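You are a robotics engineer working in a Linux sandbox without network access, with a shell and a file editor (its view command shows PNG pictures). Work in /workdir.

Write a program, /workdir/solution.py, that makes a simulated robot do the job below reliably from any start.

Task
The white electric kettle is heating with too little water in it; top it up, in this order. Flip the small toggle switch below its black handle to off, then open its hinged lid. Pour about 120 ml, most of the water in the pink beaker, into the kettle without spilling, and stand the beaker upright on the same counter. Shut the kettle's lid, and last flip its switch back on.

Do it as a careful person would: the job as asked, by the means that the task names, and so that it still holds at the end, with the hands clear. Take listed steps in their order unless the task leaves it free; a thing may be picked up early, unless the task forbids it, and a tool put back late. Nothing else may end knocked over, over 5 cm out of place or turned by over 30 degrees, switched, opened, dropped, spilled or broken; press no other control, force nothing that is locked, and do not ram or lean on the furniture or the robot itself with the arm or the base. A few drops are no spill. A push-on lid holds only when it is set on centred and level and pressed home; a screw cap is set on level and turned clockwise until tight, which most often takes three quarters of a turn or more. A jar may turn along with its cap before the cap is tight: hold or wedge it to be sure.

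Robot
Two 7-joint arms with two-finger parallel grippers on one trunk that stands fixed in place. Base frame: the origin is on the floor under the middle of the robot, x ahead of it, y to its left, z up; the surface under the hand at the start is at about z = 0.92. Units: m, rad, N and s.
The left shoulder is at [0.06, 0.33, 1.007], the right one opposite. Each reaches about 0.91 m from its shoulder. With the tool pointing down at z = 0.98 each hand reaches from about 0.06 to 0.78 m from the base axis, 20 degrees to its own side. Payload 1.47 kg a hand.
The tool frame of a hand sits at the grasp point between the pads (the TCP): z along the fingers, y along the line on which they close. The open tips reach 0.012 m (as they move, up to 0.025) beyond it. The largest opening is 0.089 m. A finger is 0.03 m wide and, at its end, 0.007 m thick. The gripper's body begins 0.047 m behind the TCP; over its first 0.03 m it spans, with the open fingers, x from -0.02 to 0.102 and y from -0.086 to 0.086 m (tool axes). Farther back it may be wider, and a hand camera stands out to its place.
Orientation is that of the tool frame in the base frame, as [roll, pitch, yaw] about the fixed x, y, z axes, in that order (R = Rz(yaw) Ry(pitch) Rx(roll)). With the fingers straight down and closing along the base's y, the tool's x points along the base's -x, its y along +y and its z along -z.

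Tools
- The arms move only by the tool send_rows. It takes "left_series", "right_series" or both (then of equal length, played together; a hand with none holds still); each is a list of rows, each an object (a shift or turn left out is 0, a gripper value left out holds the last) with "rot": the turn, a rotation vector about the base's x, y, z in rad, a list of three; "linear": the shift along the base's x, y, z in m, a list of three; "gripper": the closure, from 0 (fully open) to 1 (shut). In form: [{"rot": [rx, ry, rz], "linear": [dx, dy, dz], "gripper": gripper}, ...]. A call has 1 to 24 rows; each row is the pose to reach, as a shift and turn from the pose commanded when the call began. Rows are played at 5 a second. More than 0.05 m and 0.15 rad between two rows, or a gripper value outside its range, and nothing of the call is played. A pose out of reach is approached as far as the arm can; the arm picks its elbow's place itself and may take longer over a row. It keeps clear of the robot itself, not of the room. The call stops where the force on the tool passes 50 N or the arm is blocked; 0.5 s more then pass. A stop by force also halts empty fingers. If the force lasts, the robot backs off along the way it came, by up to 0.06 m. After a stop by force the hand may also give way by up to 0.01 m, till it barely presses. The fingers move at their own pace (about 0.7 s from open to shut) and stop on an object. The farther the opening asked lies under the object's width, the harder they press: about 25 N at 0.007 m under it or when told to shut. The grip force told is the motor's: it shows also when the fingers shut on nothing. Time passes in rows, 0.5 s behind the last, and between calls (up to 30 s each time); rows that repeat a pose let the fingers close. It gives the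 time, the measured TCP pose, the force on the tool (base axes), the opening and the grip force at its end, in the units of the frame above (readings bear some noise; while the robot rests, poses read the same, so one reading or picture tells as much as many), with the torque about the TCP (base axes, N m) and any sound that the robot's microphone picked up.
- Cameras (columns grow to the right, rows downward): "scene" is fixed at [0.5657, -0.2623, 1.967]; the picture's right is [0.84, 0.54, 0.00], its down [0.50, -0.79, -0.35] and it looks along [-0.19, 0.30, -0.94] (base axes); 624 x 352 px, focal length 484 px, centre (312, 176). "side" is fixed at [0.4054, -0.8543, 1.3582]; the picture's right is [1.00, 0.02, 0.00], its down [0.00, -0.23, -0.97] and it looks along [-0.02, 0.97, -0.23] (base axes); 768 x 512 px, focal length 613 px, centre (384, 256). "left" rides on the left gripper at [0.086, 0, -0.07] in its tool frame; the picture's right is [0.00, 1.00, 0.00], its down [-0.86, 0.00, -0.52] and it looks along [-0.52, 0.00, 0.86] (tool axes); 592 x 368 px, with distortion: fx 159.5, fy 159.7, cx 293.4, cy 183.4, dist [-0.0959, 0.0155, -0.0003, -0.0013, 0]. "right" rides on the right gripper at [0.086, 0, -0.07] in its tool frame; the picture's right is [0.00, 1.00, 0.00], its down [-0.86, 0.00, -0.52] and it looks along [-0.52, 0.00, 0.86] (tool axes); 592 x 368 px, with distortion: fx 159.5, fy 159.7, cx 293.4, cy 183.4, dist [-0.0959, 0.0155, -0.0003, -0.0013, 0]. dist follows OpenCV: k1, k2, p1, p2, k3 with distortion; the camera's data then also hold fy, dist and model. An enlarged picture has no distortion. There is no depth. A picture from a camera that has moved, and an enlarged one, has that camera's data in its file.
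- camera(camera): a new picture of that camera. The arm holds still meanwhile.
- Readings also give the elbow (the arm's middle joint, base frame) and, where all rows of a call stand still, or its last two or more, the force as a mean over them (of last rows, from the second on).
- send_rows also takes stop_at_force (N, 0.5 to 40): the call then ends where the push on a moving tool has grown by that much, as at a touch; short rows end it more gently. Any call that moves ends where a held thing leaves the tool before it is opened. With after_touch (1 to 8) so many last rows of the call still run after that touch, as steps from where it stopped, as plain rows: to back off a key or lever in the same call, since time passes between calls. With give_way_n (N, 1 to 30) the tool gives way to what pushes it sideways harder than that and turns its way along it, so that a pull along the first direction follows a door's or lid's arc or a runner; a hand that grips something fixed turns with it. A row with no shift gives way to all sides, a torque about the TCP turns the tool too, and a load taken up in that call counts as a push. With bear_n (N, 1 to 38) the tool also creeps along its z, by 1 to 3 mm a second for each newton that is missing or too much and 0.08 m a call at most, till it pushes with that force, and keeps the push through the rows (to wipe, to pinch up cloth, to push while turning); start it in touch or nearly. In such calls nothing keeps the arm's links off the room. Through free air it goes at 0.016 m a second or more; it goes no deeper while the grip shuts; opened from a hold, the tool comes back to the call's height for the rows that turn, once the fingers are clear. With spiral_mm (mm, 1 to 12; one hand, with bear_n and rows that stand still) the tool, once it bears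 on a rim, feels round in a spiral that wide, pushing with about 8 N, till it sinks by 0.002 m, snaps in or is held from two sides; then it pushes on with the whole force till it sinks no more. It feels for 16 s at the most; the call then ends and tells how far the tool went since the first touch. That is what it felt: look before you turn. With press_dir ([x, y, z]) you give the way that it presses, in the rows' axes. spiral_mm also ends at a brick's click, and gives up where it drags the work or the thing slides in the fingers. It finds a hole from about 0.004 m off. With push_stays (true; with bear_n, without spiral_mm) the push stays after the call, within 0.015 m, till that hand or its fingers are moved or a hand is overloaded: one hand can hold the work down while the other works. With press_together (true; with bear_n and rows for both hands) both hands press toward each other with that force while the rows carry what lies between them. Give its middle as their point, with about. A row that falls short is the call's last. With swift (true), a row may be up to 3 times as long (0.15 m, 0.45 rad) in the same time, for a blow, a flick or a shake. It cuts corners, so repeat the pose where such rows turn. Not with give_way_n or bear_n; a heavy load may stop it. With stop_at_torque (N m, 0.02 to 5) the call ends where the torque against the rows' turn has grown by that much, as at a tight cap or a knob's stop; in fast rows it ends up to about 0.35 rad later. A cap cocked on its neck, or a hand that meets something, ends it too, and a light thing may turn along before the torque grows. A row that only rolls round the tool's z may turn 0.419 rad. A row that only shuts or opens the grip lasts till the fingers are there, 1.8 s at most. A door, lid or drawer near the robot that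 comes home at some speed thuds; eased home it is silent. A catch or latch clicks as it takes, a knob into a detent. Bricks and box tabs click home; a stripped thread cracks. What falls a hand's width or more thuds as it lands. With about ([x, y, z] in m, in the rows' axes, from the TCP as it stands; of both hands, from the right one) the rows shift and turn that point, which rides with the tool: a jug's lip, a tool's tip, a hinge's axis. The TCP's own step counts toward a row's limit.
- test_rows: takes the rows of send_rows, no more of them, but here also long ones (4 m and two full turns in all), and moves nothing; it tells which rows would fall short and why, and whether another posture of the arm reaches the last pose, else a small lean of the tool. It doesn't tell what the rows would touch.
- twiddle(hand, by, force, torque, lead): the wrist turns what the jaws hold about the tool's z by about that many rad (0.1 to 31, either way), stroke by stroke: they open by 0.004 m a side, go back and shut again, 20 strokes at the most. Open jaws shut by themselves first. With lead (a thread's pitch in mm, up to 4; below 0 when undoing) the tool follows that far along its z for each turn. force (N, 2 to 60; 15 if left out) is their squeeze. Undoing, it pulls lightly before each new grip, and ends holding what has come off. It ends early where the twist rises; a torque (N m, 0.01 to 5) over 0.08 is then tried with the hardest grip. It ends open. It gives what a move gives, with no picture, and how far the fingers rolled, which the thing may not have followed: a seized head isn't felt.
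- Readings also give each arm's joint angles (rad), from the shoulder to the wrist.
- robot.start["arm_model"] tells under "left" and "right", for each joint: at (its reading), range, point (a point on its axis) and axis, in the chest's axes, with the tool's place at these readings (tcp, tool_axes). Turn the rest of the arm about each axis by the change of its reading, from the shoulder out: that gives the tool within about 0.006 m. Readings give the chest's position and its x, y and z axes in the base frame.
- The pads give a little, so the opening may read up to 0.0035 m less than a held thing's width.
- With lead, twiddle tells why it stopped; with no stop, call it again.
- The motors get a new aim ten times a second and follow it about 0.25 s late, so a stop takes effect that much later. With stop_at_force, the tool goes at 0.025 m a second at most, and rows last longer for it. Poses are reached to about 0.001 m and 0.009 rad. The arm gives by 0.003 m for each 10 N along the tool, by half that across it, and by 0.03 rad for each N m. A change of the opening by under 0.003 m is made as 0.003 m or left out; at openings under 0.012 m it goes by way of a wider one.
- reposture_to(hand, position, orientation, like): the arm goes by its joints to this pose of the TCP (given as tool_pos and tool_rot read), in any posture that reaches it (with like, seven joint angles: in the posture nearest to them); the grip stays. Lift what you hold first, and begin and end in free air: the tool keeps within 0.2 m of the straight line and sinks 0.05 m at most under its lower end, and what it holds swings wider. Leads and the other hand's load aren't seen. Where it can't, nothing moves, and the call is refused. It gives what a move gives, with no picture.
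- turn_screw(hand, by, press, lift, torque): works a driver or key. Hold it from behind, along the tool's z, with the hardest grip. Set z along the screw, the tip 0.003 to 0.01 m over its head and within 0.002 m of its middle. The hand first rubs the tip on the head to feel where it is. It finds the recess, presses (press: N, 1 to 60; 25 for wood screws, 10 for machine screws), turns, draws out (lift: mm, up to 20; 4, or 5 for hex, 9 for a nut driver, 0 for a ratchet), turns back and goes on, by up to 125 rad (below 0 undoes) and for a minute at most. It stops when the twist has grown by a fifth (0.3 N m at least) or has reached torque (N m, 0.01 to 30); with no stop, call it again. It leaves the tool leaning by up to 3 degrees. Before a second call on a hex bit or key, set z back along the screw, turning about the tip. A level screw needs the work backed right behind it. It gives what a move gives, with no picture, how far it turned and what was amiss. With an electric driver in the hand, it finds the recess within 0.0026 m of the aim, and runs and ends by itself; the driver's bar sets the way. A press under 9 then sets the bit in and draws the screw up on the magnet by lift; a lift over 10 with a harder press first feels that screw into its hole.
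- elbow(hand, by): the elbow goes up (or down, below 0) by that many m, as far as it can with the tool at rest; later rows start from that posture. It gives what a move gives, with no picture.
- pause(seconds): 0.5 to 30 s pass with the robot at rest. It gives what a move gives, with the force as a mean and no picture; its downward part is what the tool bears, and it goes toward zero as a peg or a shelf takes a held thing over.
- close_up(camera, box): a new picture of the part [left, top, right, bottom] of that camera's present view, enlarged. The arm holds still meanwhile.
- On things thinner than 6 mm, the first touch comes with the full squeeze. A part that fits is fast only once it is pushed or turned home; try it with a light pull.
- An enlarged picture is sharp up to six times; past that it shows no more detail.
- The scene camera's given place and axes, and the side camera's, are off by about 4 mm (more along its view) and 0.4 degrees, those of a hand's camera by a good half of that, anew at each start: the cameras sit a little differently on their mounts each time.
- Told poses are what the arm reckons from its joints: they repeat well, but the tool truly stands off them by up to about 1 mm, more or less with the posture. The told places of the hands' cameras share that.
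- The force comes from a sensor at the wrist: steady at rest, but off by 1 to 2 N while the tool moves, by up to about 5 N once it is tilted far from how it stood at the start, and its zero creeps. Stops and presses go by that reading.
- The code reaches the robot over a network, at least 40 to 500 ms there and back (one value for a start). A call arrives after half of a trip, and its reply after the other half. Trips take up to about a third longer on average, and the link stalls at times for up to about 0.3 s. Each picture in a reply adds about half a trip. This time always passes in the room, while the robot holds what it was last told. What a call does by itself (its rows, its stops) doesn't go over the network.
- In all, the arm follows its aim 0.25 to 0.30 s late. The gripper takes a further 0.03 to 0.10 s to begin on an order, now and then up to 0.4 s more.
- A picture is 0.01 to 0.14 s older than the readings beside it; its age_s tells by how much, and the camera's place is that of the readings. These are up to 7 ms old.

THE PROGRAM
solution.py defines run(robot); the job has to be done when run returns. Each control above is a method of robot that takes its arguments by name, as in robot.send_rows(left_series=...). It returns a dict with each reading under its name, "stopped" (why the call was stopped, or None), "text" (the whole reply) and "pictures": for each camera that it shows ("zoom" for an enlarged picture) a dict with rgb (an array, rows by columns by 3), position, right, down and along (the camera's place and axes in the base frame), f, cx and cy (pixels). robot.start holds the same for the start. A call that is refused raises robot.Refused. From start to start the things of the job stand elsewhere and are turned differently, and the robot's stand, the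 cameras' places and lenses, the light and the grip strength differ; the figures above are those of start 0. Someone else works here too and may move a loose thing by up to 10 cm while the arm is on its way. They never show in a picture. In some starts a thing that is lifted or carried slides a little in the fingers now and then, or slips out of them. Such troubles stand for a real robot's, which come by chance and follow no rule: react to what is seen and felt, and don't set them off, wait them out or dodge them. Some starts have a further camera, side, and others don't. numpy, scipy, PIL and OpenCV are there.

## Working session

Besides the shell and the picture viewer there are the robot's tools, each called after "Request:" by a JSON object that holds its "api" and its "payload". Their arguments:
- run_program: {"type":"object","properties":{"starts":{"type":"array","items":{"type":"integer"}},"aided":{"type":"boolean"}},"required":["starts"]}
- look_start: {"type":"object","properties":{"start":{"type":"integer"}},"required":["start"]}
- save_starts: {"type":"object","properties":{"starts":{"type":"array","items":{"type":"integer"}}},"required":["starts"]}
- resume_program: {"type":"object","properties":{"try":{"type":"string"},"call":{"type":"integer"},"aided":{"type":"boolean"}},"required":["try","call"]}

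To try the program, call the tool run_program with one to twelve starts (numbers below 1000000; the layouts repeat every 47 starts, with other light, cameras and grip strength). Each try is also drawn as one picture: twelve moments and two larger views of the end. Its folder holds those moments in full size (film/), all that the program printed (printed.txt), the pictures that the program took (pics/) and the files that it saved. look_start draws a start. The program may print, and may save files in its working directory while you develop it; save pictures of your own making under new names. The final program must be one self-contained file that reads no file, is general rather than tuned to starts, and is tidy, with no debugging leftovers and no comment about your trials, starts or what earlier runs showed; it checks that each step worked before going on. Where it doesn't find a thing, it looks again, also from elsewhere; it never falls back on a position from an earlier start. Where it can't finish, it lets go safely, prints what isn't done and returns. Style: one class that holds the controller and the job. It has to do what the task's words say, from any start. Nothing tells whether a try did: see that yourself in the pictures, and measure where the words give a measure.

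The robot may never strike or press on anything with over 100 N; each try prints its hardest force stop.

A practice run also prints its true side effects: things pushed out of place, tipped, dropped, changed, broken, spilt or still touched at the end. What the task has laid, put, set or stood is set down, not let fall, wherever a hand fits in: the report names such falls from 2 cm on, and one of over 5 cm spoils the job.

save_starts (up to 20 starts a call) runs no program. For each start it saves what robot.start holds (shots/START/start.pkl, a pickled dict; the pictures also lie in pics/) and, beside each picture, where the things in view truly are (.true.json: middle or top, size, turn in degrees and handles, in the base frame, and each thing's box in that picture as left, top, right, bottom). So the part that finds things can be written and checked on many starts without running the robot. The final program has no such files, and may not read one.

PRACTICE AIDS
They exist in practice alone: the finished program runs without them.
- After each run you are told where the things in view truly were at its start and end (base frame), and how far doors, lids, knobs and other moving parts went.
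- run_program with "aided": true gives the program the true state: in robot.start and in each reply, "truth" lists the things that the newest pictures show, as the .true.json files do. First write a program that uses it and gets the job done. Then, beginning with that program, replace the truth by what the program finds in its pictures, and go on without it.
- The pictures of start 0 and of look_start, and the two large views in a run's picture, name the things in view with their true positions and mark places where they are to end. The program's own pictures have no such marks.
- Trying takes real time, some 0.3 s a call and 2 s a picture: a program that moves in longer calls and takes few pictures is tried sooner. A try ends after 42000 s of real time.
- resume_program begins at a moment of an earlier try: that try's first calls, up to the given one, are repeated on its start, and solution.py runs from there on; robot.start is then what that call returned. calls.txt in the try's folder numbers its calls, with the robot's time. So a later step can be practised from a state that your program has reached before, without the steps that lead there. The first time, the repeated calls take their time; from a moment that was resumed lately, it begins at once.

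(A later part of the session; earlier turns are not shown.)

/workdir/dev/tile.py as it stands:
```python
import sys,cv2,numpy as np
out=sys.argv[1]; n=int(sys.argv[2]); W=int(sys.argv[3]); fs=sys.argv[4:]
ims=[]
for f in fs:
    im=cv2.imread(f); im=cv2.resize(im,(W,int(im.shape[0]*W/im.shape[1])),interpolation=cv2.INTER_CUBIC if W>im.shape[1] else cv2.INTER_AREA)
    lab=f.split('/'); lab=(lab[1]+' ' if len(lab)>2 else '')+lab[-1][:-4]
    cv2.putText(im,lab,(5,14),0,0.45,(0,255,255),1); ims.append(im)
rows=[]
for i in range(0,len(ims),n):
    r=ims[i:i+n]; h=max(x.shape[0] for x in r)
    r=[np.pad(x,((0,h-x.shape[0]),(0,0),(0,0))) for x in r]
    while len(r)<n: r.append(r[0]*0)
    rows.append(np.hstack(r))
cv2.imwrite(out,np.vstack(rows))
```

View /workdir/runs/027_start737666/film.png

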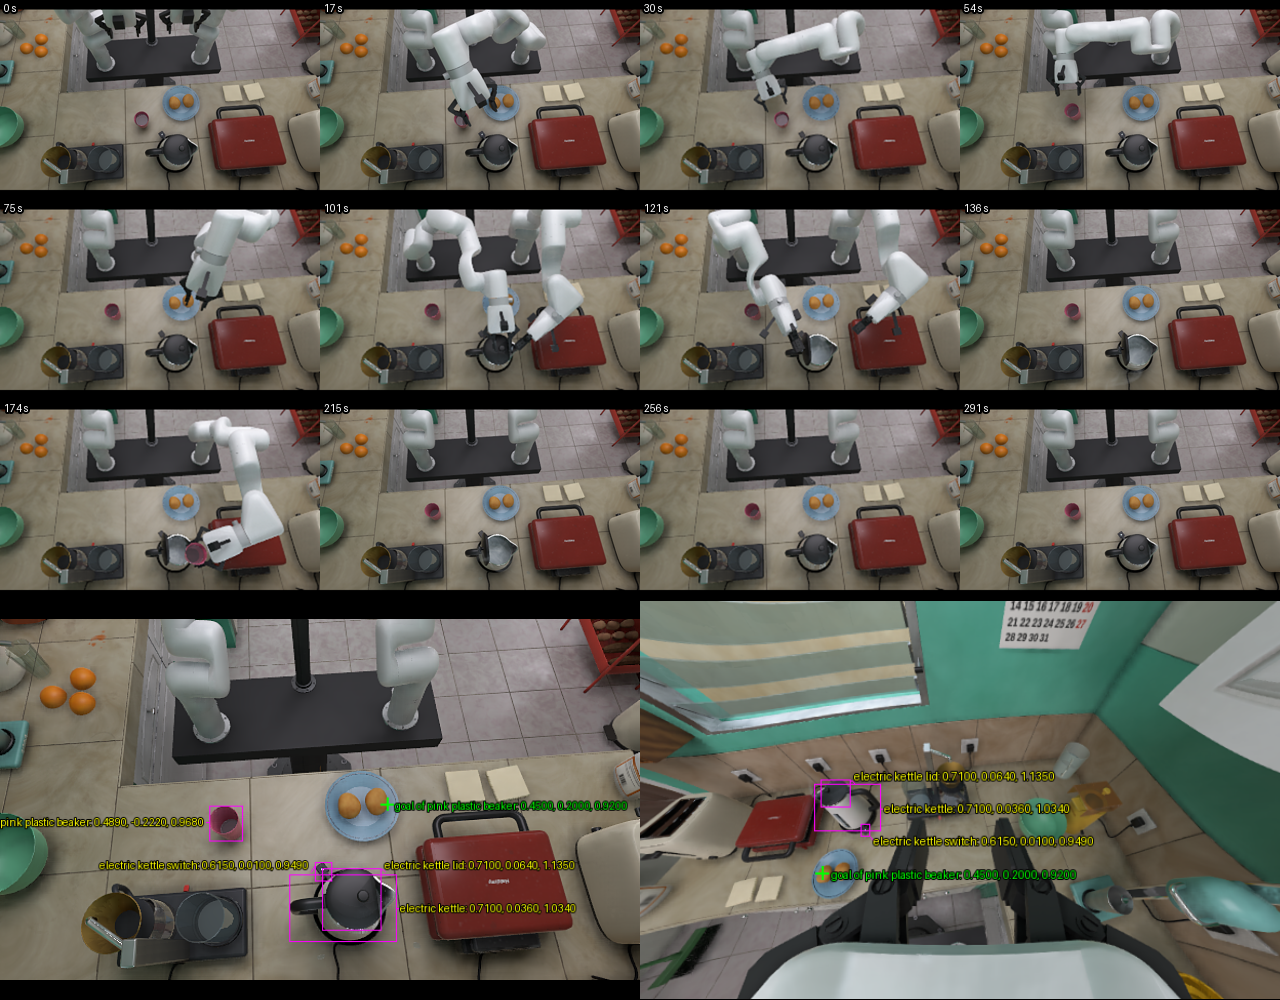

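View /workdir/runs/027_start309198/film.png

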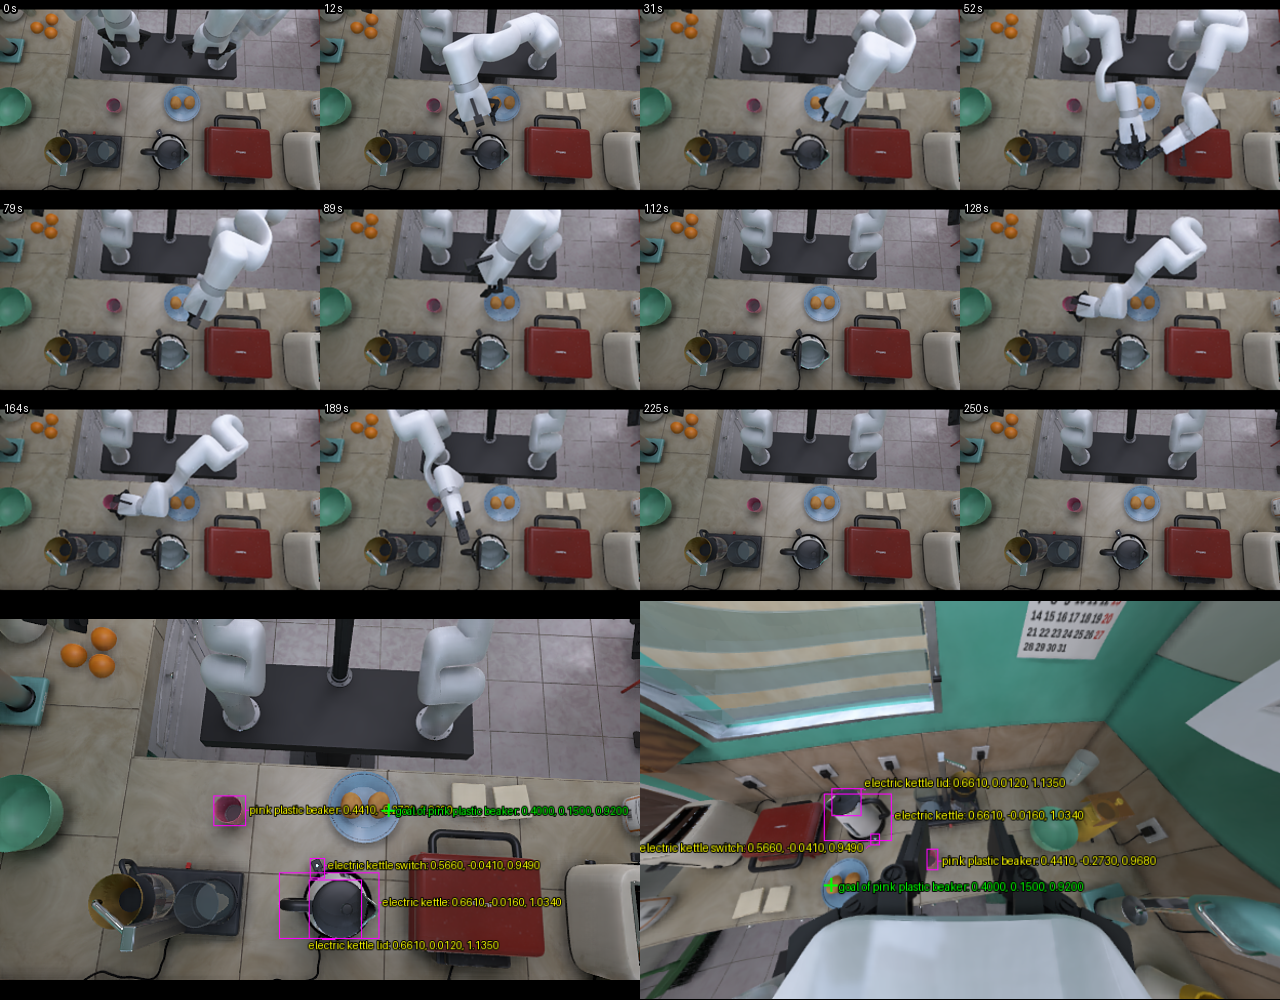

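```bash
cd /workdir && ls runs/027_start309198/pics | grep zoom.png | tr '\n' ' '; echo; head -42 runs/027_start737666/calls.txt | tr '\n' ';'; echo; P=runs/026_start71137/pics; Q=runs/027_start309198/pics; python dev/tile.py /tmp/t.png 4 400 $P/024_zoom.png $P/151_zoom.png $P/167_zoom.png $P/181_zoom.png $(ls $Q/*zoom.png | sed -n 5,16p); cat src/35_kettle.py
```

```text
006_zoom.png 008_zoom.png 024_zoom.png 054_zoom.png 062_zoom.png 064_zoom.png 067_zoom.png 070_zoom.png 084_zoom.png 086_zoom.png 088_zoom.png 092_zoom.png 097_zoom.png 101_zoom.png 107_zoom.png 111_zoom.png 142_zoom.png 158_zoom.png 
1 3.7 s reposture_to;2 4.0 s camera;3 7.6 s reposture_to;4 10.1 s reposture_to;5 10.4 s close_up;6 13.2 s reposture_to;7 15.7 s reposture_to;8 16.1 s close_up;9 16.7 s camera;10 17.4 s camera;11 18.1 s camera;12 24.2 s reposture_to;13 27.3 s reposture_to;14 27.6 s close_up;15 29.9 s send_rows;16 30.2 s close_up;17 33.2 s send_rows;18 33.5 s close_up;19 35.8 s send_rows;20 37.8 s send_rows;21 38.1 s close_up;22 41.2 s send_rows;23 41.5 s close_up;24 43.5 s send_rows;25 48.6 s send_rows;26 50.6 s send_rows;27 53.3 s send_rows;28 53.6 s camera;29 56.3 s reposture_to;30 56.6 s camera;31 57.1 s camera;32 59.7 s send_rows;33 62.6 s send_rows;34 64.6 s send_rows;35 67.5 s send_rows;36 69.3 s send_rows;37 72.3 s send_rows;38 75.1 s reposture_to;39 75.4 s close_up;40 77.3 s reposture_to;41 79.0 s reposture_to;42 81.1 s reposture_to;
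    # ------------------------------------------------------------------ seeing the kettle

    @classmethod
    def kettle_edges(cls):
        """Per dark part, in the kettle's frame: points on its edges, and the way to their dark side."""
        ring = cls.heading(np.radians(np.arange(5, 360, 10)))
        arc = ring[(ring[:, 0] < 0.7) & (ring[:, 0] > -0.93)]
        out, side = cls.heading(SWITCH_BEARING + np.radians([0, 90]))
        y = np.eye(3)[1]

        def lines(*edges):
            return (np.vstack([np.linspace(a, b, 5) for a, b, _ in edges]),
                    np.repeat([way for _, _, way in edges], 5, axis=0))

        near, far = (PIVOT_R * out + PIVOT_Z * UP + size * out for size in (PADDLE_IN + 0.006, PADDLE_OUT))
        half = PADDLE_HALF * side
        handle = np.array([(-0.075, 0, -0.02), (-0.105, 0, -0.024), (-0.122, 0, -0.05)]) + RIM_Z * UP
        return {"lid": (LID_R * arc + (LID_Z - 0.001) * UP, -arc),
                "foot": (FOOT_R * ring + BASE_Z * UP, ring),
                "base": ((BASE_R - 0.0015) * ring + (BASE_Z - 0.008) * UP, -ring),
                "handle": lines(*[(a + s * 0.012 * y, b + s * 0.012 * y, -s * y)
                                  for a, b in zip(handle, handle[1:]) for s in (-1, 1)]),
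                "paddle": lines((near + half, far + half - 0.003 * out, -side),
                                (near - half, far - half - 0.003 * out, side),
                                (far - 0.7 * half, far + 0.7 * half, -out))}

    def contrasts(self, view, shade, places, reach, parts, throw=0.0):
        """How well each part's edges show, for kettles at these places (x, y, z, yaw)."""
        turns = Rotation.from_rotvec(places[:, 3:] * UP).as_matrix()
        eye = ((view["position"] - places[:, :3])[:, None] @ turns)
        scores = []
        for part in parts:
            points, dark = self.edges[part]
            if part == "paddle":
                out = self.heading(SWITCH_BEARING)
                pivot, turn = PIVOT_R * out + PIVOT_Z * UP, self.turn(np.cross(UP, out), throw)
                points = pivot + (points - pivot) @ turn.T
            seen = np.ones((len(places), len(points)), bool)
            if part in ("foot", "base", "paddle"):  # these can lie behind the kettle's body
                for height in np.linspace(BASE_Z + 0.02, RIM_Z, 3):
                    share = (height - points[:, 2]) / (eye[..., 2] - points[:, 2])
                    ray = points + (eye - points) * share[..., None]
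                    wall = np.interp(height, [BASE_Z, RIM_Z], [FOOT_R, RIM_R])
                    seen &= np.hypot(ray[..., 0], ray[..., 1]) > wall
            sides = [(points + step * dark) @ turns.transpose(0, 2, 1) for step in (-reach, reach)]
            light, black = (self.sample(view, shade, places[:, None, :3] + side) for side in sides)
            contrast = np.nan_to_num(np.tanh(1.3 * (light - black)))
            scores.append((contrast * seen).sum(1) / np.maximum(seen.sum(1), 15))
        return np.array(scores)

    def shade(self, view, blur):
        """Logarithm of the brightness, blurred by so many m at the kettle's distance."""
        distance = view["position"][2] - COUNTER - 0.1
        return self.colours(view, max(0.6, blur * view["f"] / distance)).mean(-1)

    def fit_kettle(self, view, place, reaches, parts, throw):
        """The place (x, y, z, yaw) near the given one that fits best, and each part's contrast."""
        scale = np.array([1, 1, 1, 10])
        for reach in reaches:
            shade = self.shade(view, 0.5 * reach)
            for step in np.repeat([0.6 * reach, 0.25 * reach, 0.1 * reach], 4):
                places = place + step * scale * np.array(list(itertools.product((0, -1, 1), repeat=4)))
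                scores = self.contrasts(view, shade, places, reach, parts, throw)
                best = np.argmax(scores.mean(0) - (places[:, 2] / 0.07) ** 2)
                place = places[best]
        return place, scores[:, best]

    def spot_kettle(self, view):
        """The place (x, y, z, yaw) of the shut kettle anywhere in this picture, or None."""
        shade, rings, limbs = self.shade(view, 0.003), PARTS[:3], PARTS[3:]
        steps = np.meshgrid(np.arange(0.3, 0.95, 0.006), np.arange(-0.5, 0.5, 0.006), 0, 0)
        grid = np.stack(steps, -1).squeeze()
        score = self.contrasts(view, shade, grid.reshape(-1, 4), 0.006, rings).mean(0).reshape(grid.shape[:2])
        peaks = np.argwhere(score == ndimage.maximum_filter(score, 7))
        fits = []
        for peak in sorted(map(tuple, peaks), key=lambda peak: -score[peak])[:3]:
            place, _ = self.fit_kettle(view, grid[peak], [0.005], rings, SWITCH_THROW)
            places = place + np.outer(np.radians(range(0, 360, 2)), [0, 0, 0, 1])
            best = self.contrasts(view, shade, places, 0.005, limbs, SWITCH_THROW).min(0).argmax()
            fits.append(self.fit_kettle(view, places[best], [0.005], PARTS, SWITCH_THROW))
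        place, scores = max(fits, key=lambda fit: fit[1].sum())
        return place if scores.min() > 0.12 and scores.mean() > 0.36 else None

    def lid_seen(self, view):
        """The lid's angle, from which of its two places is dark all over; None if neither is."""
        shade = self.shade(view, 0.001)
        ahead, across = np.mgrid[-0.024:0.034:0.004, -0.048:0.049:0.004]
        inner = np.hypot(ahead, across) < LID_R - 0.01
        ring = self.kettle + 0.115 * self.heading(self.kettle_yaw + np.radians(range(20, 160, 5)))
        counter = np.nanmedian(self.sample(view, shade, ring + COUNTER * UP))
        light = {angle: np.nanpercentile(self.sample(view, shade, spots), 75) - counter
                 for angle in (0.0, LID_OPEN)
                 for spots in [self.on_lid(ahead[inner], across[inner], LID_Z, angle)]}
        angle = min(light, key=light.get)
        return angle if light[angle] < min(-0.2, max(light.values()) - 0.15) else None

    def read_kettle(self, view, parts):
        """From close above: the kettle's place and whether the lamp is lit, or None."""
        start = np.array([*self.kettle, self.kettle_yaw])
        place, _ = self.fit_kettle(view, start, [0.008, 0.004], parts, SWITCH_THROW / 2)
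        along, across = np.meshgrid(*[np.linspace(-0.008, 0.008, 17)] * 2)
        out, side = self.heading(place[3] + SWITCH_BEARING + np.radians([0, 90]))
        lamp = (place[:3] + PIVOT_Z * UP + np.multiply.outer(PIVOT_R + LAMP_AT + along, out)
                + np.multiply.outer(across, side))
        glow = self.sample(view, self.colours(view, 1.0)[..., 2], lamp)
        lit = np.max(glow) - np.median(glow) > 0.5 and np.max(glow) > np.log(170)
        place, scores = self.fit_kettle(view, place, [0.004, 0.002], parts, SWITCH_THROW * lit)
        return (place, lit) if scores.min() > 0.15 and scores.mean() > 0.4 else None

    def view_kettle(self, hand, bearing, askew):
        """A picture of the kettle from over its side at this bearing from the spout, or None."""
        out = self.heading(self.kettle_yaw + bearing)
        if not self.peer(hand, self.kettle + 0.115 * out, self.kettle_yaw + bearing + np.pi + askew):
            return None
        return self.look(hand, self.kettle + 0.025 * out + (COUNTER + 0.14) * UP, 0.135)

    def measure_kettle(self, hand):
        """Work out the kettle's place, and how the hand's camera sits, from two views."""
        rows, seen, yaws = [0.3 * np.eye(5)[2:]], [np.zeros(3)], []
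        for askew in np.radians([-50, 50, 0]):
            view = self.view_kettle(hand, SWITCH_BEARING, askew)
            reading = view and self.read_kettle(view, PARTS)
            if reading:
                place, self.lit = reading
                rows.append(np.hstack([np.eye(3, 2), -self.pose(hand)[1]]))
                seen.append(place[:3])
                yaws.append(place[3])
            if len(yaws) == 2:
                found = np.linalg.lstsq(np.vstack(rows), np.concatenate(seen), rcond=None)[0]
                self.kettle, self.kettle_yaw = np.append(found[:2], 0), np.mean(yaws)
                self.cameras[hand]["offset"] = found[2:]
                return True
        self.park(hand)
        return False

    def find_kettle(self):
        self.park("right")
        for view in self.search():
            place = self.spot_kettle(view)
            if place is not None:
                self.kettle, self.kettle_yaw = place[:3] * (1 - UP), place[3]
                if any(self.measure_kettle(hand) for hand in HANDS):
                    return
                self.kettle = None
        raise self.Failed("the kettle is not to be seen")

    def inspect(self):
        """See anew where the kettle stands and how its lid and switch are; leave both arms parked."""
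        self.park("right")
        for bearing, hand in itertools.product(np.radians([65, 50, 80]), HANDS):
            view = self.view_kettle(hand, bearing, 0.0)
            self.park(hand)
            angle = view and self.lid_seen(view)
            parts = ["foot", "paddle"] + ([] if angle else ["lid", "handle"])
            reading = angle is not None and self.read_kettle(view, parts)
            if reading:
                self.lid_angle, (place, self.lit) = angle, reading
                self.kettle, self.kettle_yaw = place[:3] * (1 - UP) + self.felt_off, place[3]
                return
        raise self.Failed("the kettle is not seen standing on its base")
```

View /tmp/t.png

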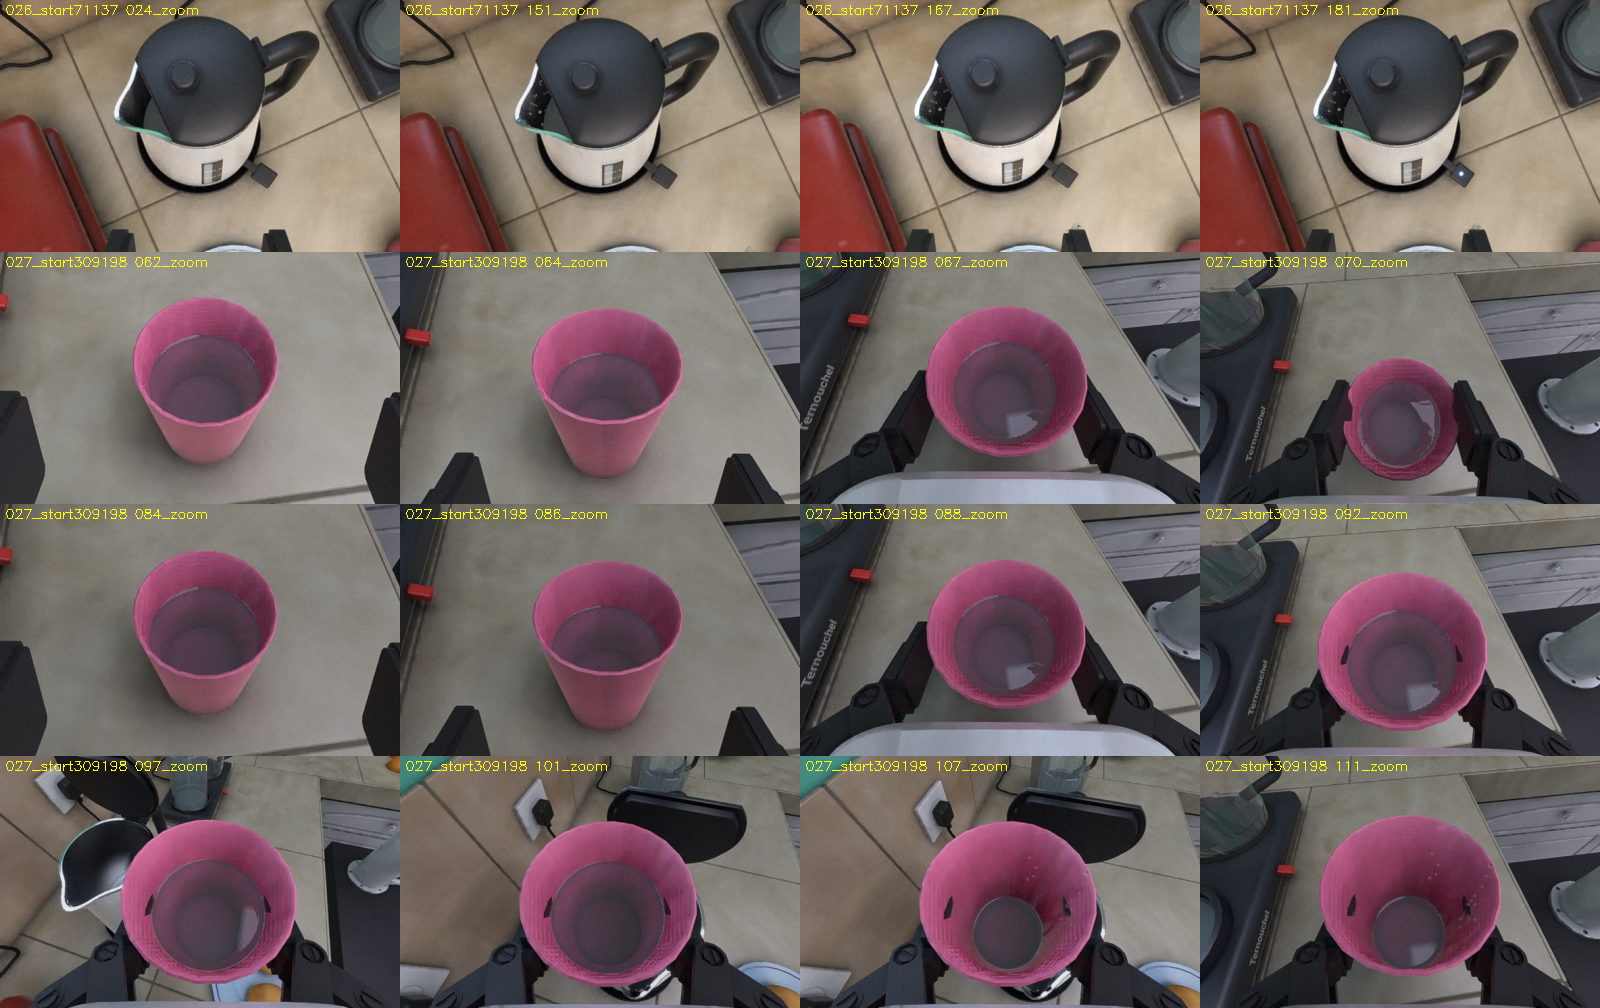

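```bash
cd /workdir && cat src/00_head.py src/10_robot.py; cat dev/d1.py; cat src/*.py dev/d1.py > solution.py
```

```text
"""Top up the electric kettle: switch off, lid open, pour 120 ml, lid shut, switch on."""
import itertools
from functools import partial

import cv2
import numpy as np
from scipy import ndimage
from scipy.optimize import brentq, least_squares
from scipy.spatial.distance import cdist
from scipy.spatial.transform import Rotation

UP = np.array([0.0, 0.0, 1.0])
COUNTER = 0.92

# The pour: ml wanted, the shortfall that calls for another go, the steepest tilt, the tilt per row,
# the rows at full tilt, and how high the water stands over the lip when it stops running.
WANTED_ML, SHORT_ML = 120.0, 12.0
MOST_TILT, POUR_STEP, POUR_HOLD, BRIM = np.radians(88), np.radians(3), 8, 0.004

# The hands: largest opening, opening for small things, how far the last joint lies behind the TCP,
# the lower corner of the pads in the tool frame, and the posture of an arm that is out of the way.
SPAN, AJAR, WRIST = 0.089, 0.045, 0.247
PAD_CORNER = np.array([-0.015, 0, 0.0235])
PARKED = np.array([-0.15, -0.6, 0.0, 1.15, 0.0, 1.5, 0.0])
HANDS, OTHER = ("left", "right"), {"left": "right", "right": "left"}
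AXES = ("right", "down", "along")

# The kettle, from its axis. "Ahead" is toward the spout; heights are in the base frame.
FOOT_R, BASE_R, BASE_Z = 0.078, 0.092, COUNTER + 0.023
RIM_R, RIM_Z, SPOUT_AHEAD = 0.060, COUNTER + 0.212, 0.079
LID_R, LID_Z, LID_AHEAD, HINGE_AHEAD = 0.0585, COUNTER + 0.215, 0.043, -0.0615
KNOB_Z, KNOB_AHEAD = COUNTER + 0.237, 0.013
LID_OPEN = np.radians(82)
LID_ANGLES = np.pad(np.linspace(0, LID_OPEN, 11), 2, "edge")
PARTS = ["lid", "foot", "base", "handle", "paddle"]

# Its switch: a paddle on a pivot, down when on. Lengths run outward from the pivot.
SWITCH_BEARING, SWITCH_THROW = np.radians(120), np.radians(14)
PIVOT_R, PIVOT_Z = 0.073, COUNTER + 0.038
PADDLE_IN, PADDLE_OUT, PADDLE_HALF, LAMP_AT = 0.025, 0.055, 0.013, 0.036

# The beaker: height, outer radii at rim and foot, thickness of wall and bottom, and how far down
# the fingers may point when they take it.
CUP_H, CUP_R, CUP_FOOT_R, CUP_WALL, CUP_FLOOR = 0.095, 0.036, 0.0265, 0.0015, 0.003
CUP_PITCHES = np.radians([25, 30])

# The openings between which the fingers have hold of each thing.
PADDLE_GRIP, KNOB_GRIP, CUP_GRIP = (0.021, 0.040), (0.019, 0.029), (0.059, 0.076)


class KettleJob:
    """The controller and the job.

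    A pose is (position, rotation matrix), a path a list of poses, and a trail the joint angles
    along a path. Lengths are in m and angles in rad.
    """

    class Failed(Exception):
        """A step could not be done."""

    class Dropped(Failed):
        """The beaker has left the fingers."""

    def __init__(self, robot):
        self.robot = robot
        self.now, self.clicks = dict(robot.start), 0
        self.random = np.random.default_rng(0)
        chest = np.array(robot.start["chest position"])
        self.arms = {hand: self.load_arm(robot.start["arm_model"][hand], chest) for hand in HANDS}
        self.cameras = {name: self.load_camera(name, view)
                        for name, view in robot.start["pictures"].items()}
        self.edges = self.kettle_edges()
        self.kettle, self.kettle_yaw, self.lid_angle, self.lit = None, None, 0.0, None
        self.felt_off = np.zeros(3)  # from where the kettle is seen to where it is felt
        self.cup, self.contents, self.poured = None, 0.0, 0.0
        self.holder, self.in_hand, self.grip_yaw = None, None, None

    # ------------------------------------------------------------------ readings and moves

    def call(self, control, **arguments):
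        reply = getattr(self.robot, control)(**arguments)
        self.now.update(reply)
        self.clicks += "click" in reply["text"].partition("heard:")[2]
        return reply

    def pose(self, hand):
        rotation = Rotation.from_euler("xyz", self.now[f"{hand}_tool_rot"])
        return np.array(self.now[f"{hand}_tool_pos"]), rotation.as_matrix()

    def joints(self, hand):
        return np.array(self.now[f"{hand}_joint angles"])

    def width(self, hand):
        return float(np.clip(self.now[f"{hand}_width"], 0, SPAN))

    def force(self, hand):
        return np.array(self.now[f"{hand}_wrist_force"])

    def holds(self, hand, widths):
        return widths[0] < self.width(hand) < widths[1]

    def send(self, hand, poses, start=None, width=None, **how):
        """Play these poses as rows from the commanded pose start; tell why they were stopped."""
        start = start or self.pose(hand)
        grip = {} if width is None else {"gripper": float(np.clip(1 - width / SPAN, 0, 1))}
        for first in range(0, len(poses), 24):
            part = poses[first:first + 24]
            rows = [{"linear": (position - start[0]).tolist(),
                     "rot": Rotation.from_matrix(rotation @ start[1].T).as_rotvec().tolist(), **grip}
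                    for position, rotation in part]
            stopped = self.call("send_rows", **{f"{hand}_series": rows}, **how)["stopped"]
            if stopped:
                return stopped
            start = part[-1]
        return None

    def paced(self, start, corners, step, spin):
        """Rows through these poses, none longer than step or turning more than spin."""
        rows = []
        for corner in corners:
            angle = Rotation.from_matrix(corner[1] @ start[1].T).magnitude()
            steps = max(np.linalg.norm(corner[0] - start[0]) / step, angle / spin, 1)
            rows += self.blend(start, corner, int(np.ceil(steps - 1e-6)))
            start = corner
        return rows

    def move(self, hand, *corners, step=0.025, spin=0.09, width=None):
        """Go through free air by straight lines, and make sure that the hand got there."""
        for _ in range(5):
            stopped = self.send(hand, self.paced(self.pose(hand), corners, step, spin), width=width)
            (position, rotation), corners = self.pose(hand), corners[-1:]
            missed = (np.linalg.norm(position - corners[0][0])
                      + 0.1 * Rotation.from_matrix(rotation @ corners[0][1].T).magnitude())
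            if stopped or not 0.003 < missed < 0.04:
                break
        if stopped or missed > 0.008:
            raise self.Failed(f"the {hand} hand did not get where it was sent")

    def feel_to(self, hand, pose):
        """Go slowly to the pose; False if the hand met something on the way."""
        stopped = self.send(hand, self.paced(self.pose(hand), [pose], 0.005, 0.05), stop_at_force=7)
        return not stopped and np.linalg.norm(self.pose(hand)[0] - pose[0]) < 0.005

    def grip(self, hand, width):
        if abs(self.width(hand) - width) > 0.002:
            self.send(hand, [self.pose(hand)] * 4, width=width)

    def pinch(self, hand, widths):
        """Close the fingers and centre the hand on what is between; tell whether they hold it."""
        aimed = self.pose(hand)
        self.grip(hand, widths[0] - 0.006)
        yielded = self.pose(hand)[0], aimed[1]
        if np.linalg.norm(yielded[0] - aimed[0]) > 0.001:
            self.send(hand, [yielded] * 2, aimed)
        return self.holds(hand, widths)

    def press(self, hand, force, rows=8, **how):
        """Push straight down with this force."""
        self.send(hand, [self.pose(hand)] * rows, bear_n=force, press_dir=[0, 0, -1], **how)

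    def lift_off(self, hand):
        """Rise straight up from what the hand has pressed on."""
        self.move(hand, self.backed(self.pose(hand), 0, 0.015), step=0.006)

    def draw_off(self, hand, width):
        """Open the fingers, then go back along them and up."""
        self.grip(hand, width)
        pose = self.pose(hand)
        self.move(hand, self.backed(pose, 0.06, 0.03), self.backed(pose, 0.06, 0.08), step=0.016)

    def route(self, hand, goal):
        """Postures that lead to goal with room to spare when the joints turn evenly; none if barred."""
        arm, start, balls = self.arms[hand], self.joints(hand), self.hand_balls(self.width(hand))
        at_ends = self.clearance(hand, np.array([start, goal]), balls).min()
        need = min(0.025, 0.7 * at_ends, at_ends)
        raised = 0.5 * (start + goal)
        raised[1:4] = PARKED[1:4]
        for way in [[], [raised], [PARKED]] + [[self.random.normal(raised, 0.4)] for _ in range(40)]:
            stops = [start, *[np.clip(via, arm["low"], arm["high"]) for via in way], goal]
            line = np.vstack([np.linspace(a, b, 30) for a, b in zip(stops, stops[1:])])
            if self.clearance(hand, line, balls).min() >= need - 0.001:
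                return [joints for a, b in zip(stops, stops[1:]) for joints in self.legs(hand, a, b)]
        return []

    def legs(self, hand, start, goal):
        """Postures up to goal, so close together that the tool keeps near a line between them."""
        curve = self.forward(hand, np.linspace(start, goal, 9))[0]
        bow = np.linalg.norm(curve - np.linspace(curve[0], curve[-1], 9), axis=1).max()
        sag = curve[[0, -1], 2].min() - curve[:, 2].min()
        if abs(goal - start).max() < 2.6 and bow < 0.12 and sag < 0.03:
            return [goal]
        middle = 0.5 * (start + goal)
        return self.legs(hand, start, middle) + self.legs(hand, middle, goal)

    def reposture(self, hand, goal):
        """Take the empty hand to this posture; tell whether it got there."""
        if np.abs(goal - self.joints(hand)).max() < 0.03:
            return True
        for joints in self.route(hand, goal):
            position, rotation = self.forward(hand, joints)[:2]
            angles = Rotation.from_matrix(rotation).as_euler("xyz")
            try:
                reply = self.call("reposture_to", hand=hand, position=position.tolist(),
                                  orientation=angles.tolist(), like=joints.tolist())
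            except self.robot.Refused:
                return False
            if reply["stopped"] or np.abs(joints - self.joints(hand)).max() > 0.4:
                return False
        return np.abs(goal - self.joints(hand)).max() < 0.4

    def park(self, hand):
        if not any(self.reposture(hand, PARKED) for _ in range(5)):
            raise self.Failed(f"the {hand} arm can't get out of the way")

    def begin(self, hand, planner):
        """Bring the arm to the start of the best way that planner() gives; give that way's note.

        The arm may end in another posture than was asked for; then the ways are planned anew.
        """
        tried = []
        for _ in range(6):
            start = self.joints(hand)
            for _, note, trail in planner()[:8]:
                if all(np.abs(trail[0] - joints).max() > 0.1 for joints in tried):
                    if self.reposture(hand, trail[0]):
                        return note
                    tried.append(trail[0])
                    if np.abs(self.joints(hand) - start).max() > 0.1:
                        break
        raise self.Failed(f"there is no clear way for the {hand} arm")



class Dev(KettleJob):
    def __init__(s,robot):
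        super().__init__(robot); s.T={}; s.note(robot.start); s.n=0; np.set_printoptions(suppress=True,linewidth=200,precision=4); s.f=open('log.txt','w',buffering=1); s.odd=[]
    def log(s,*a): print(s.n,'t',s.now['time_s'],*a,file=s.f)
    def note(s,o):
        for t in o.get('truth') or []: s.T[t['name']]=t
    def call(s,c,**k):
        try: o=super().call(c,**k)
        except s.robot.Refused as w: s.log('REFUSED',c,k.get('hand'),k.get('like'),w); raise
        s.n+=1; s.note(o)
        if o.get('stopped'):
            s.log('STOP',c,o['stopped'])
            if 'as was asked' not in o['stopped']: print(s.n,'STOP',o['stopped'][:90])
        if 'heard:' in o['text']: s.log('heard',o['text'].partition('heard:')[2][:60].split('\n')[0])
        if c=='reposture_to' and np.abs(s.joints(k['hand'])-k['like']).max()>.4: s.log('OFF',k['hand'],np.round(k['like'],2),s.joints(k['hand']))
        return o
    def state(s):
        k=s.T.get('electric kettle'); c=s.T.get('pink plastic beaker')
        return f"K {k['centre'][:2]} {k['yaw']} {k['tilt']} lid {s.T['electric kettle lid']['now']} sw {s.T['electric kettle switch']['now']} cup {c['centre']} {c['tilt']}" if k and c else ''
def wrap(name):
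    inner=getattr(KettleJob,name)
    def f(s,*a,**k):
        try: r=inner(s,*a,**k)
        except Exception as e: s.log(name,'RAISED',repr(e),s.state()); print(s.n,name,repr(e)); raise
        h=a[0] if a and isinstance(a[0],str) else s.holder or 'right'
        if name=='check_cup': s.log(name,s.in_hand[0],s.in_hand[1][:,2],round(s.contents,1))
        elif name in('inspect','find_kettle'): s.log(name,s.kettle,round(np.degrees(s.kettle_yaw),1),s.lid_angle,s.lit,s.state())
        elif name in('standing_cup','read_kettle','lid_seen','cup_stays','take_cup'): s.log(name,r)
        else: s.log(name,h[0],r,s.now[h+'_tool_pos'],'F',s.now[h+'_wrist_force'],'w',s.now[h+'_width'],s.state())
        if name=='flip' and not k['on']: print('off',s.now['time_s'])
        if name in('take_cup','cup_stays','feel_to','pinch','swing_lid') and not r: print(s.n,name,r)
        if name=='check_cup' and abs(np.linalg.norm(s.in_hand[0])-.036)>.006: print(s.n,'slid',s.in_hand[0])
        return r
    setattr(Dev,name,f)
for n in 'feel_to pinch press swing_lid inspect find_kettle check_cup pour release standing_cup read_kettle lid_seen cup_stays take_cup flip shift_cup put_cup'.split(): wrap(n)
def run(robot): Dev(robot).work()
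```

Request:
{"api": "run_program", "payload": {"starts": [71137], "aided": true}}

```text
start 71137: the program ran to its end; ended at 267 s after 139 calls; force stops 0; side effects: none; picture: runs/028_start71137/film.png
truly, at the start (base frame, m): electric kettle switch middle [0.614, -0.037, 0.949], turned to 14.0 degrees (shut 0.0, open 14.0); electric kettle lid middle [0.711, 0.015, 1.135], turned to -0.0 degrees (shut 0.0, open 82.0); pink plastic beaker middle [0.422, -0.183, 0.968], turned 151.0 degrees; electric kettle middle [0.71, -0.013, 1.034], turned -90.0 degrees; street counter top [0.45, 0.15, 0.92], turned 90.0 degrees; bread roll middle [0.446, 0.118, 0.944]; bread roll middle [0.451, 0.045, 0.944]; enamel plate middle [0.45, 0.08, 0.929], turned 90.0 degrees
truly, at the end (base frame, m): electric kettle switch middle [0.617, -0.041, 0.949], turned to 14.0 degrees (shut 0.0, open 14.0); electric kettle lid middle [0.711, 0.014, 1.135], turned to -0.0 degrees (shut 0.0, open 82.0); pink plastic beaker middle [0.429, -0.176, 0.968], turned 153.0 degrees; electric kettle middle [0.711, -0.014, 1.034], turned -88.0 degrees; street counter top [0.45, 0.15, 0.92], turned 90.0 degrees
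truly, parts that move: electric kettle switch turns from 0 (shut) to 14 (open) degrees: 14 at the start, 0 to 14 on the way, 14 at the end; electric kettle lid turns from 0 (shut) to 82 (open) degrees: -0 at the start, -0 to 82 on the way, -0 at the end; lowest louvre of the street window turns from 0 (shut) to 70 (open) degrees: 35 at the start, 35 to 35 on the way, 35 at the end; second louvre of the street window turns from 0 (shut) to 70 (open) degrees: 35 at the start, 35 to 35 on the way, 35 at the end; coffee maker switch turns from 0 (shut) to 44 (open) degrees: -0 at the start, -0 to -0 on the way, -0 at the end; third street counter drawer slides from 0 (shut) to 370 (open) mm: 0 at the start, 0 to 0 on the way, 0 at the end; sandwich press switch turns from -7 (shut) to 7 (open) degrees: -7 at the start, -7 to -7 on the way, -7 at the end; sandwich press lid turns from 0 (shut) to 100 (open) degrees: -0 at the start, -0 to -0 on the way, -0 at the end
off 33.0
61 slid [ 0.0229 -0.0004  0.0013]
65 slid [0.0252 0.0001 0.0025]
68 slid [ 0.0247 -0.0005  0.0022]
Done: 122 ml poured.
```

```bash
cd /workdir && cat src/*.py > solution.py && cmp solution.py dev/final_a.py && cut -c1-230 runs/028_start71137/log.txt; grep -n "def switch_path" -B2 -A22 src/40_paths.py; grep -n "def on_switch" -A10 src/*.py; grep -n "def pivot" -A8 src/*.py
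```

```text
5 t 9.4 read_kettle (array([ 0.7086,  0.0184, -0.0009,  1.575 ]), np.True_)
7 t 11.0 read_kettle (array([ 0.7086,  0.018 , -0.0009,  1.575 ]), np.True_)
7 t 11.0 find_kettle [0.7081 0.0182 0.    ] 90.2 0.0 True K [0.71, -0.013] -90.0 0 lid -0.0 sw 14.0 cup [0.422, -0.183, 0.968] 0
8 t 11.0 standing_cup [ 0.4247 -0.1809  0.    ]
10 t 14.7 standing_cup None
11 t 14.7 standing_cup [ 0.4249 -0.1809  0.    ]
11 t 14.7 cup_stays True
13 t 19.3 feel_to l True [0.6034, -0.0422, 0.9571] F [0.5, -0.4, 0.5] w 0.0448 K [0.71, -0.013] -90.0 0 lid -0.0 sw 14.0 cup [0.422, -0.183, 0.968] 0
14 t 21.1 pinch l True [0.6036, -0.042, 0.9574] F [-0.6, 3.0, 0.7] w 0.026 K [0.71, -0.013] -90.0 0 lid -0.0 sw 14.0 cup [0.422, -0.183, 0.968] 0
15 t 23.8 heard  click
20 t 33.0 lid_seen 0.0
20 t 33.0 read_kettle (array([0.707 , 0.0197, 0.0009, 1.588 ]), np.False_)
20 t 33.0 inspect [0.707  0.0197 0.    ] 91.0 0.0 False K [0.71, -0.013] -90.0 0 lid -0.0 sw 0.0 cup [0.422, -0.183, 0.968] 0
20 t 33.0 flip r None [0.302, -0.3666, 1.5646] F [0.2, -0.3, 0.1] w 0.0888 K [0.71, -0.013] -90.0 0 lid -0.0 sw 0.0 cup [0.422, -0.183, 0.968] 0
24 t 42.9 feel_to r True [0.6939, 0.0331, 1.1672] F [0.1, -0.1, 0.0] w 0.0448 K [0.71, -0.013] -90.0 0 lid -0.0 sw 0.0 cup [0.422, -0.183, 0.968] 0
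28 t 52.8 press l None [0.6947, 0.1078, 1.1444] F [0.3, 0.4, 17.8] w 0.0 K [0.71, -0.013] -90.0 0 lid -0.0 sw 0.0 cup [0.422, -0.183, 0.968] 0
30 t 55.7 pinch r True [0.6938, 0.0307, 1.1679] F [-1.0, -2.4, 0.2] w 0.024 K [0.71, -0.013] -90.0 0 lid 0.0 sw 0.0 cup [0.422, -0.183, 0.968] 0
31 t 60.3 swing_lid r True [0.6942, 0.0125, 1.1938] F [-0.6, 0.3, -3.6] w 0.024 K [0.71, -0.013] -90.0 0 lid 22.0 sw 0.0 cup [0.422, -0.183, 0.968] 0
36 t 69.0 swing_lid r True [0.6961, -0.0636, 1.2144] F [-1.4, 1.0, -2.1] w 0.024 K [0.712, -0.013] -90.0 0 lid 79.5 sw 0.0 cup [0.422, -0.183, 0.968] 0
43 t 82.8 lid_seen 1.4311699866353502
43 t 82.8 read_kettle (array([ 0.7081,  0.02  , -0.0052,  1.6   ]), np.False_)
43 t 82.8 inspect [0.7081 0.0176 0.    ] 91.7 1.4311699866353502 False K [0.712, -0.013] -90.0 0 lid 82.0 sw 0.0 cup [0.422, -0.183, 0.968] 0
44 t 82.8 standing_cup [ 0.4247 -0.1811  0.    ]
49 t 93.3 standing_cup [ 0.4211 -0.1837  0.    ]
51 t 95.3 standing_cup [ 0.4214 -0.1837  0.    ]
53 t 97.2 standing_cup [ 0.4213 -0.1833  0.    ]
54 t 99.3 pinch l True [0.422, -0.1755, 0.9785] F [0.0, -0.1, 0.6] w 0.0628 K [0.712, -0.013] -90.0 0 lid 82.0 sw 0.0 cup [0.422, -0.183, 0.968] 0
56 t 101.1 check_cup [ 0.0333 -0.0005 -0.0066] [ 0.9083 -0.0076 -0.4182] 152.3
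56 t 101.1 take_cup (np.float64(-1.2798101090755203), np.float64(-1.0471975511965976))
61 t 108.7 check_cup [ 0.0229 -0.0004  0.0013] [ 0.9375  0.0085 -0.3478] 159.5
65 t 114.5 check_cup [0.0252 0.0001 0.0025] [ 0.984   0.0002 -0.1781] 153.8
68 t 122.2 check_cup [ 0.0247 -0.0005  0.0022] [ 0.9818  0.0005 -0.1898] 154.5
70 t 129.2 STOP send_rows stopped in row 22 (left hand): the force on the tool changed by as much as was asked; the commanded pose now lies on the row's line, as far along as the tool got
72 t 133.4 release r None [0.303, -0.3674, 1.5646] F [0.0, -0.2, 0.6] w 0.0448 K [0.712, -0.013] -90.0 0 lid 82.0 sw 0.0 cup [0.424, -0.181, 0.968] 0
72 t 133.4 put_cup r None [0.303, -0.3674, 1.5646] F [0.0, -0.2, 0.6] w 0.0448 K [0.712, -0.013] -90.0 0 lid 82.0 sw 0.0 cup [0.424, -0.181, 0.968] 0
75 t 137.6 standing_cup [ 0.427  -0.1788  0.    ]
79 t 145.4 standing_cup [ 0.4232 -0.1816  0.    ]
81 t 147.5 standing_cup [ 0.4237 -0.1815  0.    ]
83 t 149.4 standing_cup [ 0.4238 -0.1811  0.    ]
84 t 151.5 pinch l True [0.4242, -0.1739, 0.9781] F [0.1, 0.4, 0.5] w 0.0628 K [0.712, -0.013] -90.0 0 lid 82.0 sw 0.0 cup [0.425, -0.181, 0.968] 0
86 t 153.2 check_cup [ 0.0332 -0.0009 -0.0073] [ 0.9059 -0.0106 -0.4233] 153.8
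86 t 153.2 take_cup (np.float64(-1.2798101090755203), np.float64(-1.0471975511965976))
89 t 160.7 check_cup [ 0.0332 -0.     -0.0071] [ 0.9034 -0.0065 -0.4288] 153.0
92 t 165.9 check_cup [ 0.0333 -0.     -0.0076] [ 0.9041 -0.0069 -0.4273] 153.0
95 t 177.7 pour l None [0.7364, 0.07, 1.2215] F [0.1, -0.1, 0.0] w 0.0628 K [0.712, -0.013] -90.0 0 lid 82.0 sw 0.0 cup [0.739, 0.064, 1.212] 0
97 t 179.8 check_cup [ 0.0336  0.0001 -0.0073] [ 0.9047 -0.0097 -0.426 ] 30.8
100 t 187.2 check_cup [ 0.0334 -0.0006 -0.0071] [ 0.9074 -0.0094 -0.4201] 29.3
102 t 194.2 STOP send_rows stopped in row 22 (left hand): the force on the tool changed by as much as was asked; the commanded pose now lies on the row's line, as far along as the tool got
104 t 198.5 release r None [0.3029, -0.3674, 1.5646] F [0.1, -0.2, 0.5] w 0.0448 K [0.712, -0.013] -90.0 0 lid 82.0 sw 0.0 cup [0.429, -0.176, 0.968] 0
104 t 198.5 put_cup r None [0.3029, -0.3674, 1.5646] F [0.1, -0.2, 0.5] w 0.0448 K [0.712, -0.013] -90.0 0 lid 82.0 sw 0.0 cup [0.429, -0.176, 0.968] 0
107 t 203.2 standing_cup [ 0.4316 -0.1744  0.    ]
111 t 213.3 feel_to r True [0.6977, -0.0654, 1.2132] F [0.6, -0.3, 0.8] w 0.0448 K [0.712, -0.013] -90.0 0 lid 82.0 sw 0.0 cup [0.429, -0.176, 0.968] 0
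112 t 215.1 pinch r True [0.6976, -0.0655, 1.2131] F [0.1, -0.7, 0.7] w 0.0236 K [0.712, -0.013] -90.0 0 lid 81.9 sw 0.0 cup [0.429, -0.176, 0.968] 0
113 t 220.6 swing_lid r True [0.6953, 0.0286, 1.1706] F [1.8, 0.8, 1.5] w 0.0236 K [0.711, -0.013] -89.0 0 lid 2.6 sw 0.0 cup [0.429, -0.176, 0.968] 0
114 t 222.8 heard  click
114 t 222.8 press r None [0.6947, 0.0296, 1.167] F [2.1, 1.8, 10.3] w 0.0236 K [0.711, -0.014] -89.0 0 lid 0.3 sw 0.0 cup [0.429, -0.176, 0.968] 0
115 t 225.1 press r None [0.6946, 0.0297, 1.1667] F [4.0, 2.0, 8.7] w 0.0236 K [0.71, -0.014] -89.0 0 lid 0.1 sw 0.0 cup [0.429, -0.176, 0.968] 0
125 t 242.4 lid_seen 0.0
125 t 242.4 read_kettle (array([0.7069, 0.0196, 0.0003, 1.606 ]), np.False_)
125 t 242.4 inspect [0.7069 0.0172 0.    ] 92.0 0.0 False K [0.71, -0.014] -89.0 0 lid -0.0 sw 0.0 cup [0.429, -0.176, 0.968] 0
126 t 242.4 standing_cup [ 0.4317 -0.1742  0.    ]
129 t 247.6 standing_cup None
130 t 247.6 standing_cup [ 0.4314 -0.1743  0.    ]
130 t 247.6 cup_stays True
132 t 252.3 feel_to l True [0.6055, -0.0461, 0.9674] F [0.4, -0.3, 0.6] w 0.0452 K [0.71, -0.014] -89.0 0 lid -0.0 sw 0.0 cup [0.429, -0.176, 0.968] 0
133 t 254.2 pinch l True [0.6054, -0.0461, 0.9678] F [0.7, -0.7, 0.6] w 0.026 K [0.711, -0.014] -88.0 0 lid -0.0 sw 0.0 cup [0.429, -0.176, 0.968] 0
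135 t 258.5 heard  click
139 t 266.6 lid_seen 0.0
139 t 266.6 read_kettle (array([0.7068, 0.0187, 0.0011, 1.618 ]), np.True_)
139 t 266.6 inspect [0.7069 0.0163 0.    ] 92.7 0.0 True K [0.711, -0.014] -88.0 0 lid -0.0 sw 14.0 cup [0.429, -0.176, 0.968] 0
139 t 266.6 flip r None [0.3024, -0.365, 1.5651] F [0.2, -0.5, 0.4] w 0.0444 K [0.711, -0.014] -88.0 0 lid -0.0 sw 14.0 cup [0.429, -0.176, 0.968] 0
17-        return corner - rotation @ PAD_CORNER, rotation
18-
19:    def switch_path(self, note, on):
20-        """The way to the paddle, and on to where it is flipped."""
21-        low = self.pinch_pose(*note)
22-        high = self.swing(low, *self.pivot[::2], -SWITCH_THROW)
23-        first, last = (high, low) if on else (low, high)
24-        return self.through(self.backed(first, 0.06, 0.09), (self.backed(first, 0.04, 0.012), 3),
25-                            (first, 2), (last, 1), (self.backed(last, 0.06, 0.03), 3),
26-                            (self.backed(last, 0.06, 0.08), 2))
27-
28-    def knob_pose(self, yaw, pitch, angle):
29-        """Pads on both sides of the knob, with the lid open by angle."""
30-        yaw += self.kettle_yaw - np.pi / 2
31-        rotation = self.aim(yaw, pitch)
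32-        corner = self.on_kettle(KNOB_AHEAD, 0, KNOB_Z - 0.012) + 0.004 * self.heading(yaw)
33-        return self.swing((corner - rotation @ PAD_CORNER, rotation), *self.hinge, angle)
34-
35-    def lid_path(self, yaw, pitch):
36-        """The way to the knob of the shut lid, along its arc and off it, with the lid at LID_ANGLES."""
37-        arc = [self.knob_pose(yaw, pitch, angle) for angle in LID_ANGLES[2:-2]]
38-        return [self.backed(arc[0], 0.06, 0.08), self.backed(arc[0], 0.06, 0.03), *arc,
39-                self.backed(arc[-1], 0.06, 0.03), self.backed(arc[-1], 0.06, 0.08)]
40-
41-    def spout_pose(self, yaw, pitch):
src/20_model.py:59:    def on_switch(self, outward, across, above, angle):
src/20_model.py-60-        point, out, axis = self.pivot
src/20_model.py-61-        parts = (outward, out), (across, axis), (above, UP)
src/20_model.py-62-        flat = sum(np.multiply.outer(size, way) for size, way in parts)
src/20_model.py-63-        return point + flat @ self.turn(axis, angle).T
src/20_model.py-64-
src/20_model.py-65-    # ------------------------------------------------------------------ arm model
src/20_model.py-66-
src/20_model.py-67-    def load_arm(self, model, chest):
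src/20_model.py-68-        axes = np.array(model["axis"])
src/20_model.py-69-        axes /= np.linalg.norm(axes, axis=1, keepdims=True)
src/20_model.py:46:    def pivot(self):
src/20_model.py-47-        """The switch's pivot, its outward direction, and the axis about which it goes on."""
src/20_model.py-48-        out = self.heading(self.kettle_yaw + SWITCH_BEARING)
src/20_model.py-49-        return self.kettle + out * PIVOT_R + UP * PIVOT_Z, out, np.cross(UP, out)
src/20_model.py-50-
src/20_model.py-51-    def on_kettle(self, ahead, across, height):
src/20_model.py-52-        parts = (ahead, self.ahead), (across, np.cross(self.ahead, UP)), (height, UP)
src/20_model.py-53-        return self.kettle + sum(np.multiply.outer(size, axis) for size, axis in parts)
src/20_model.py-54-
```

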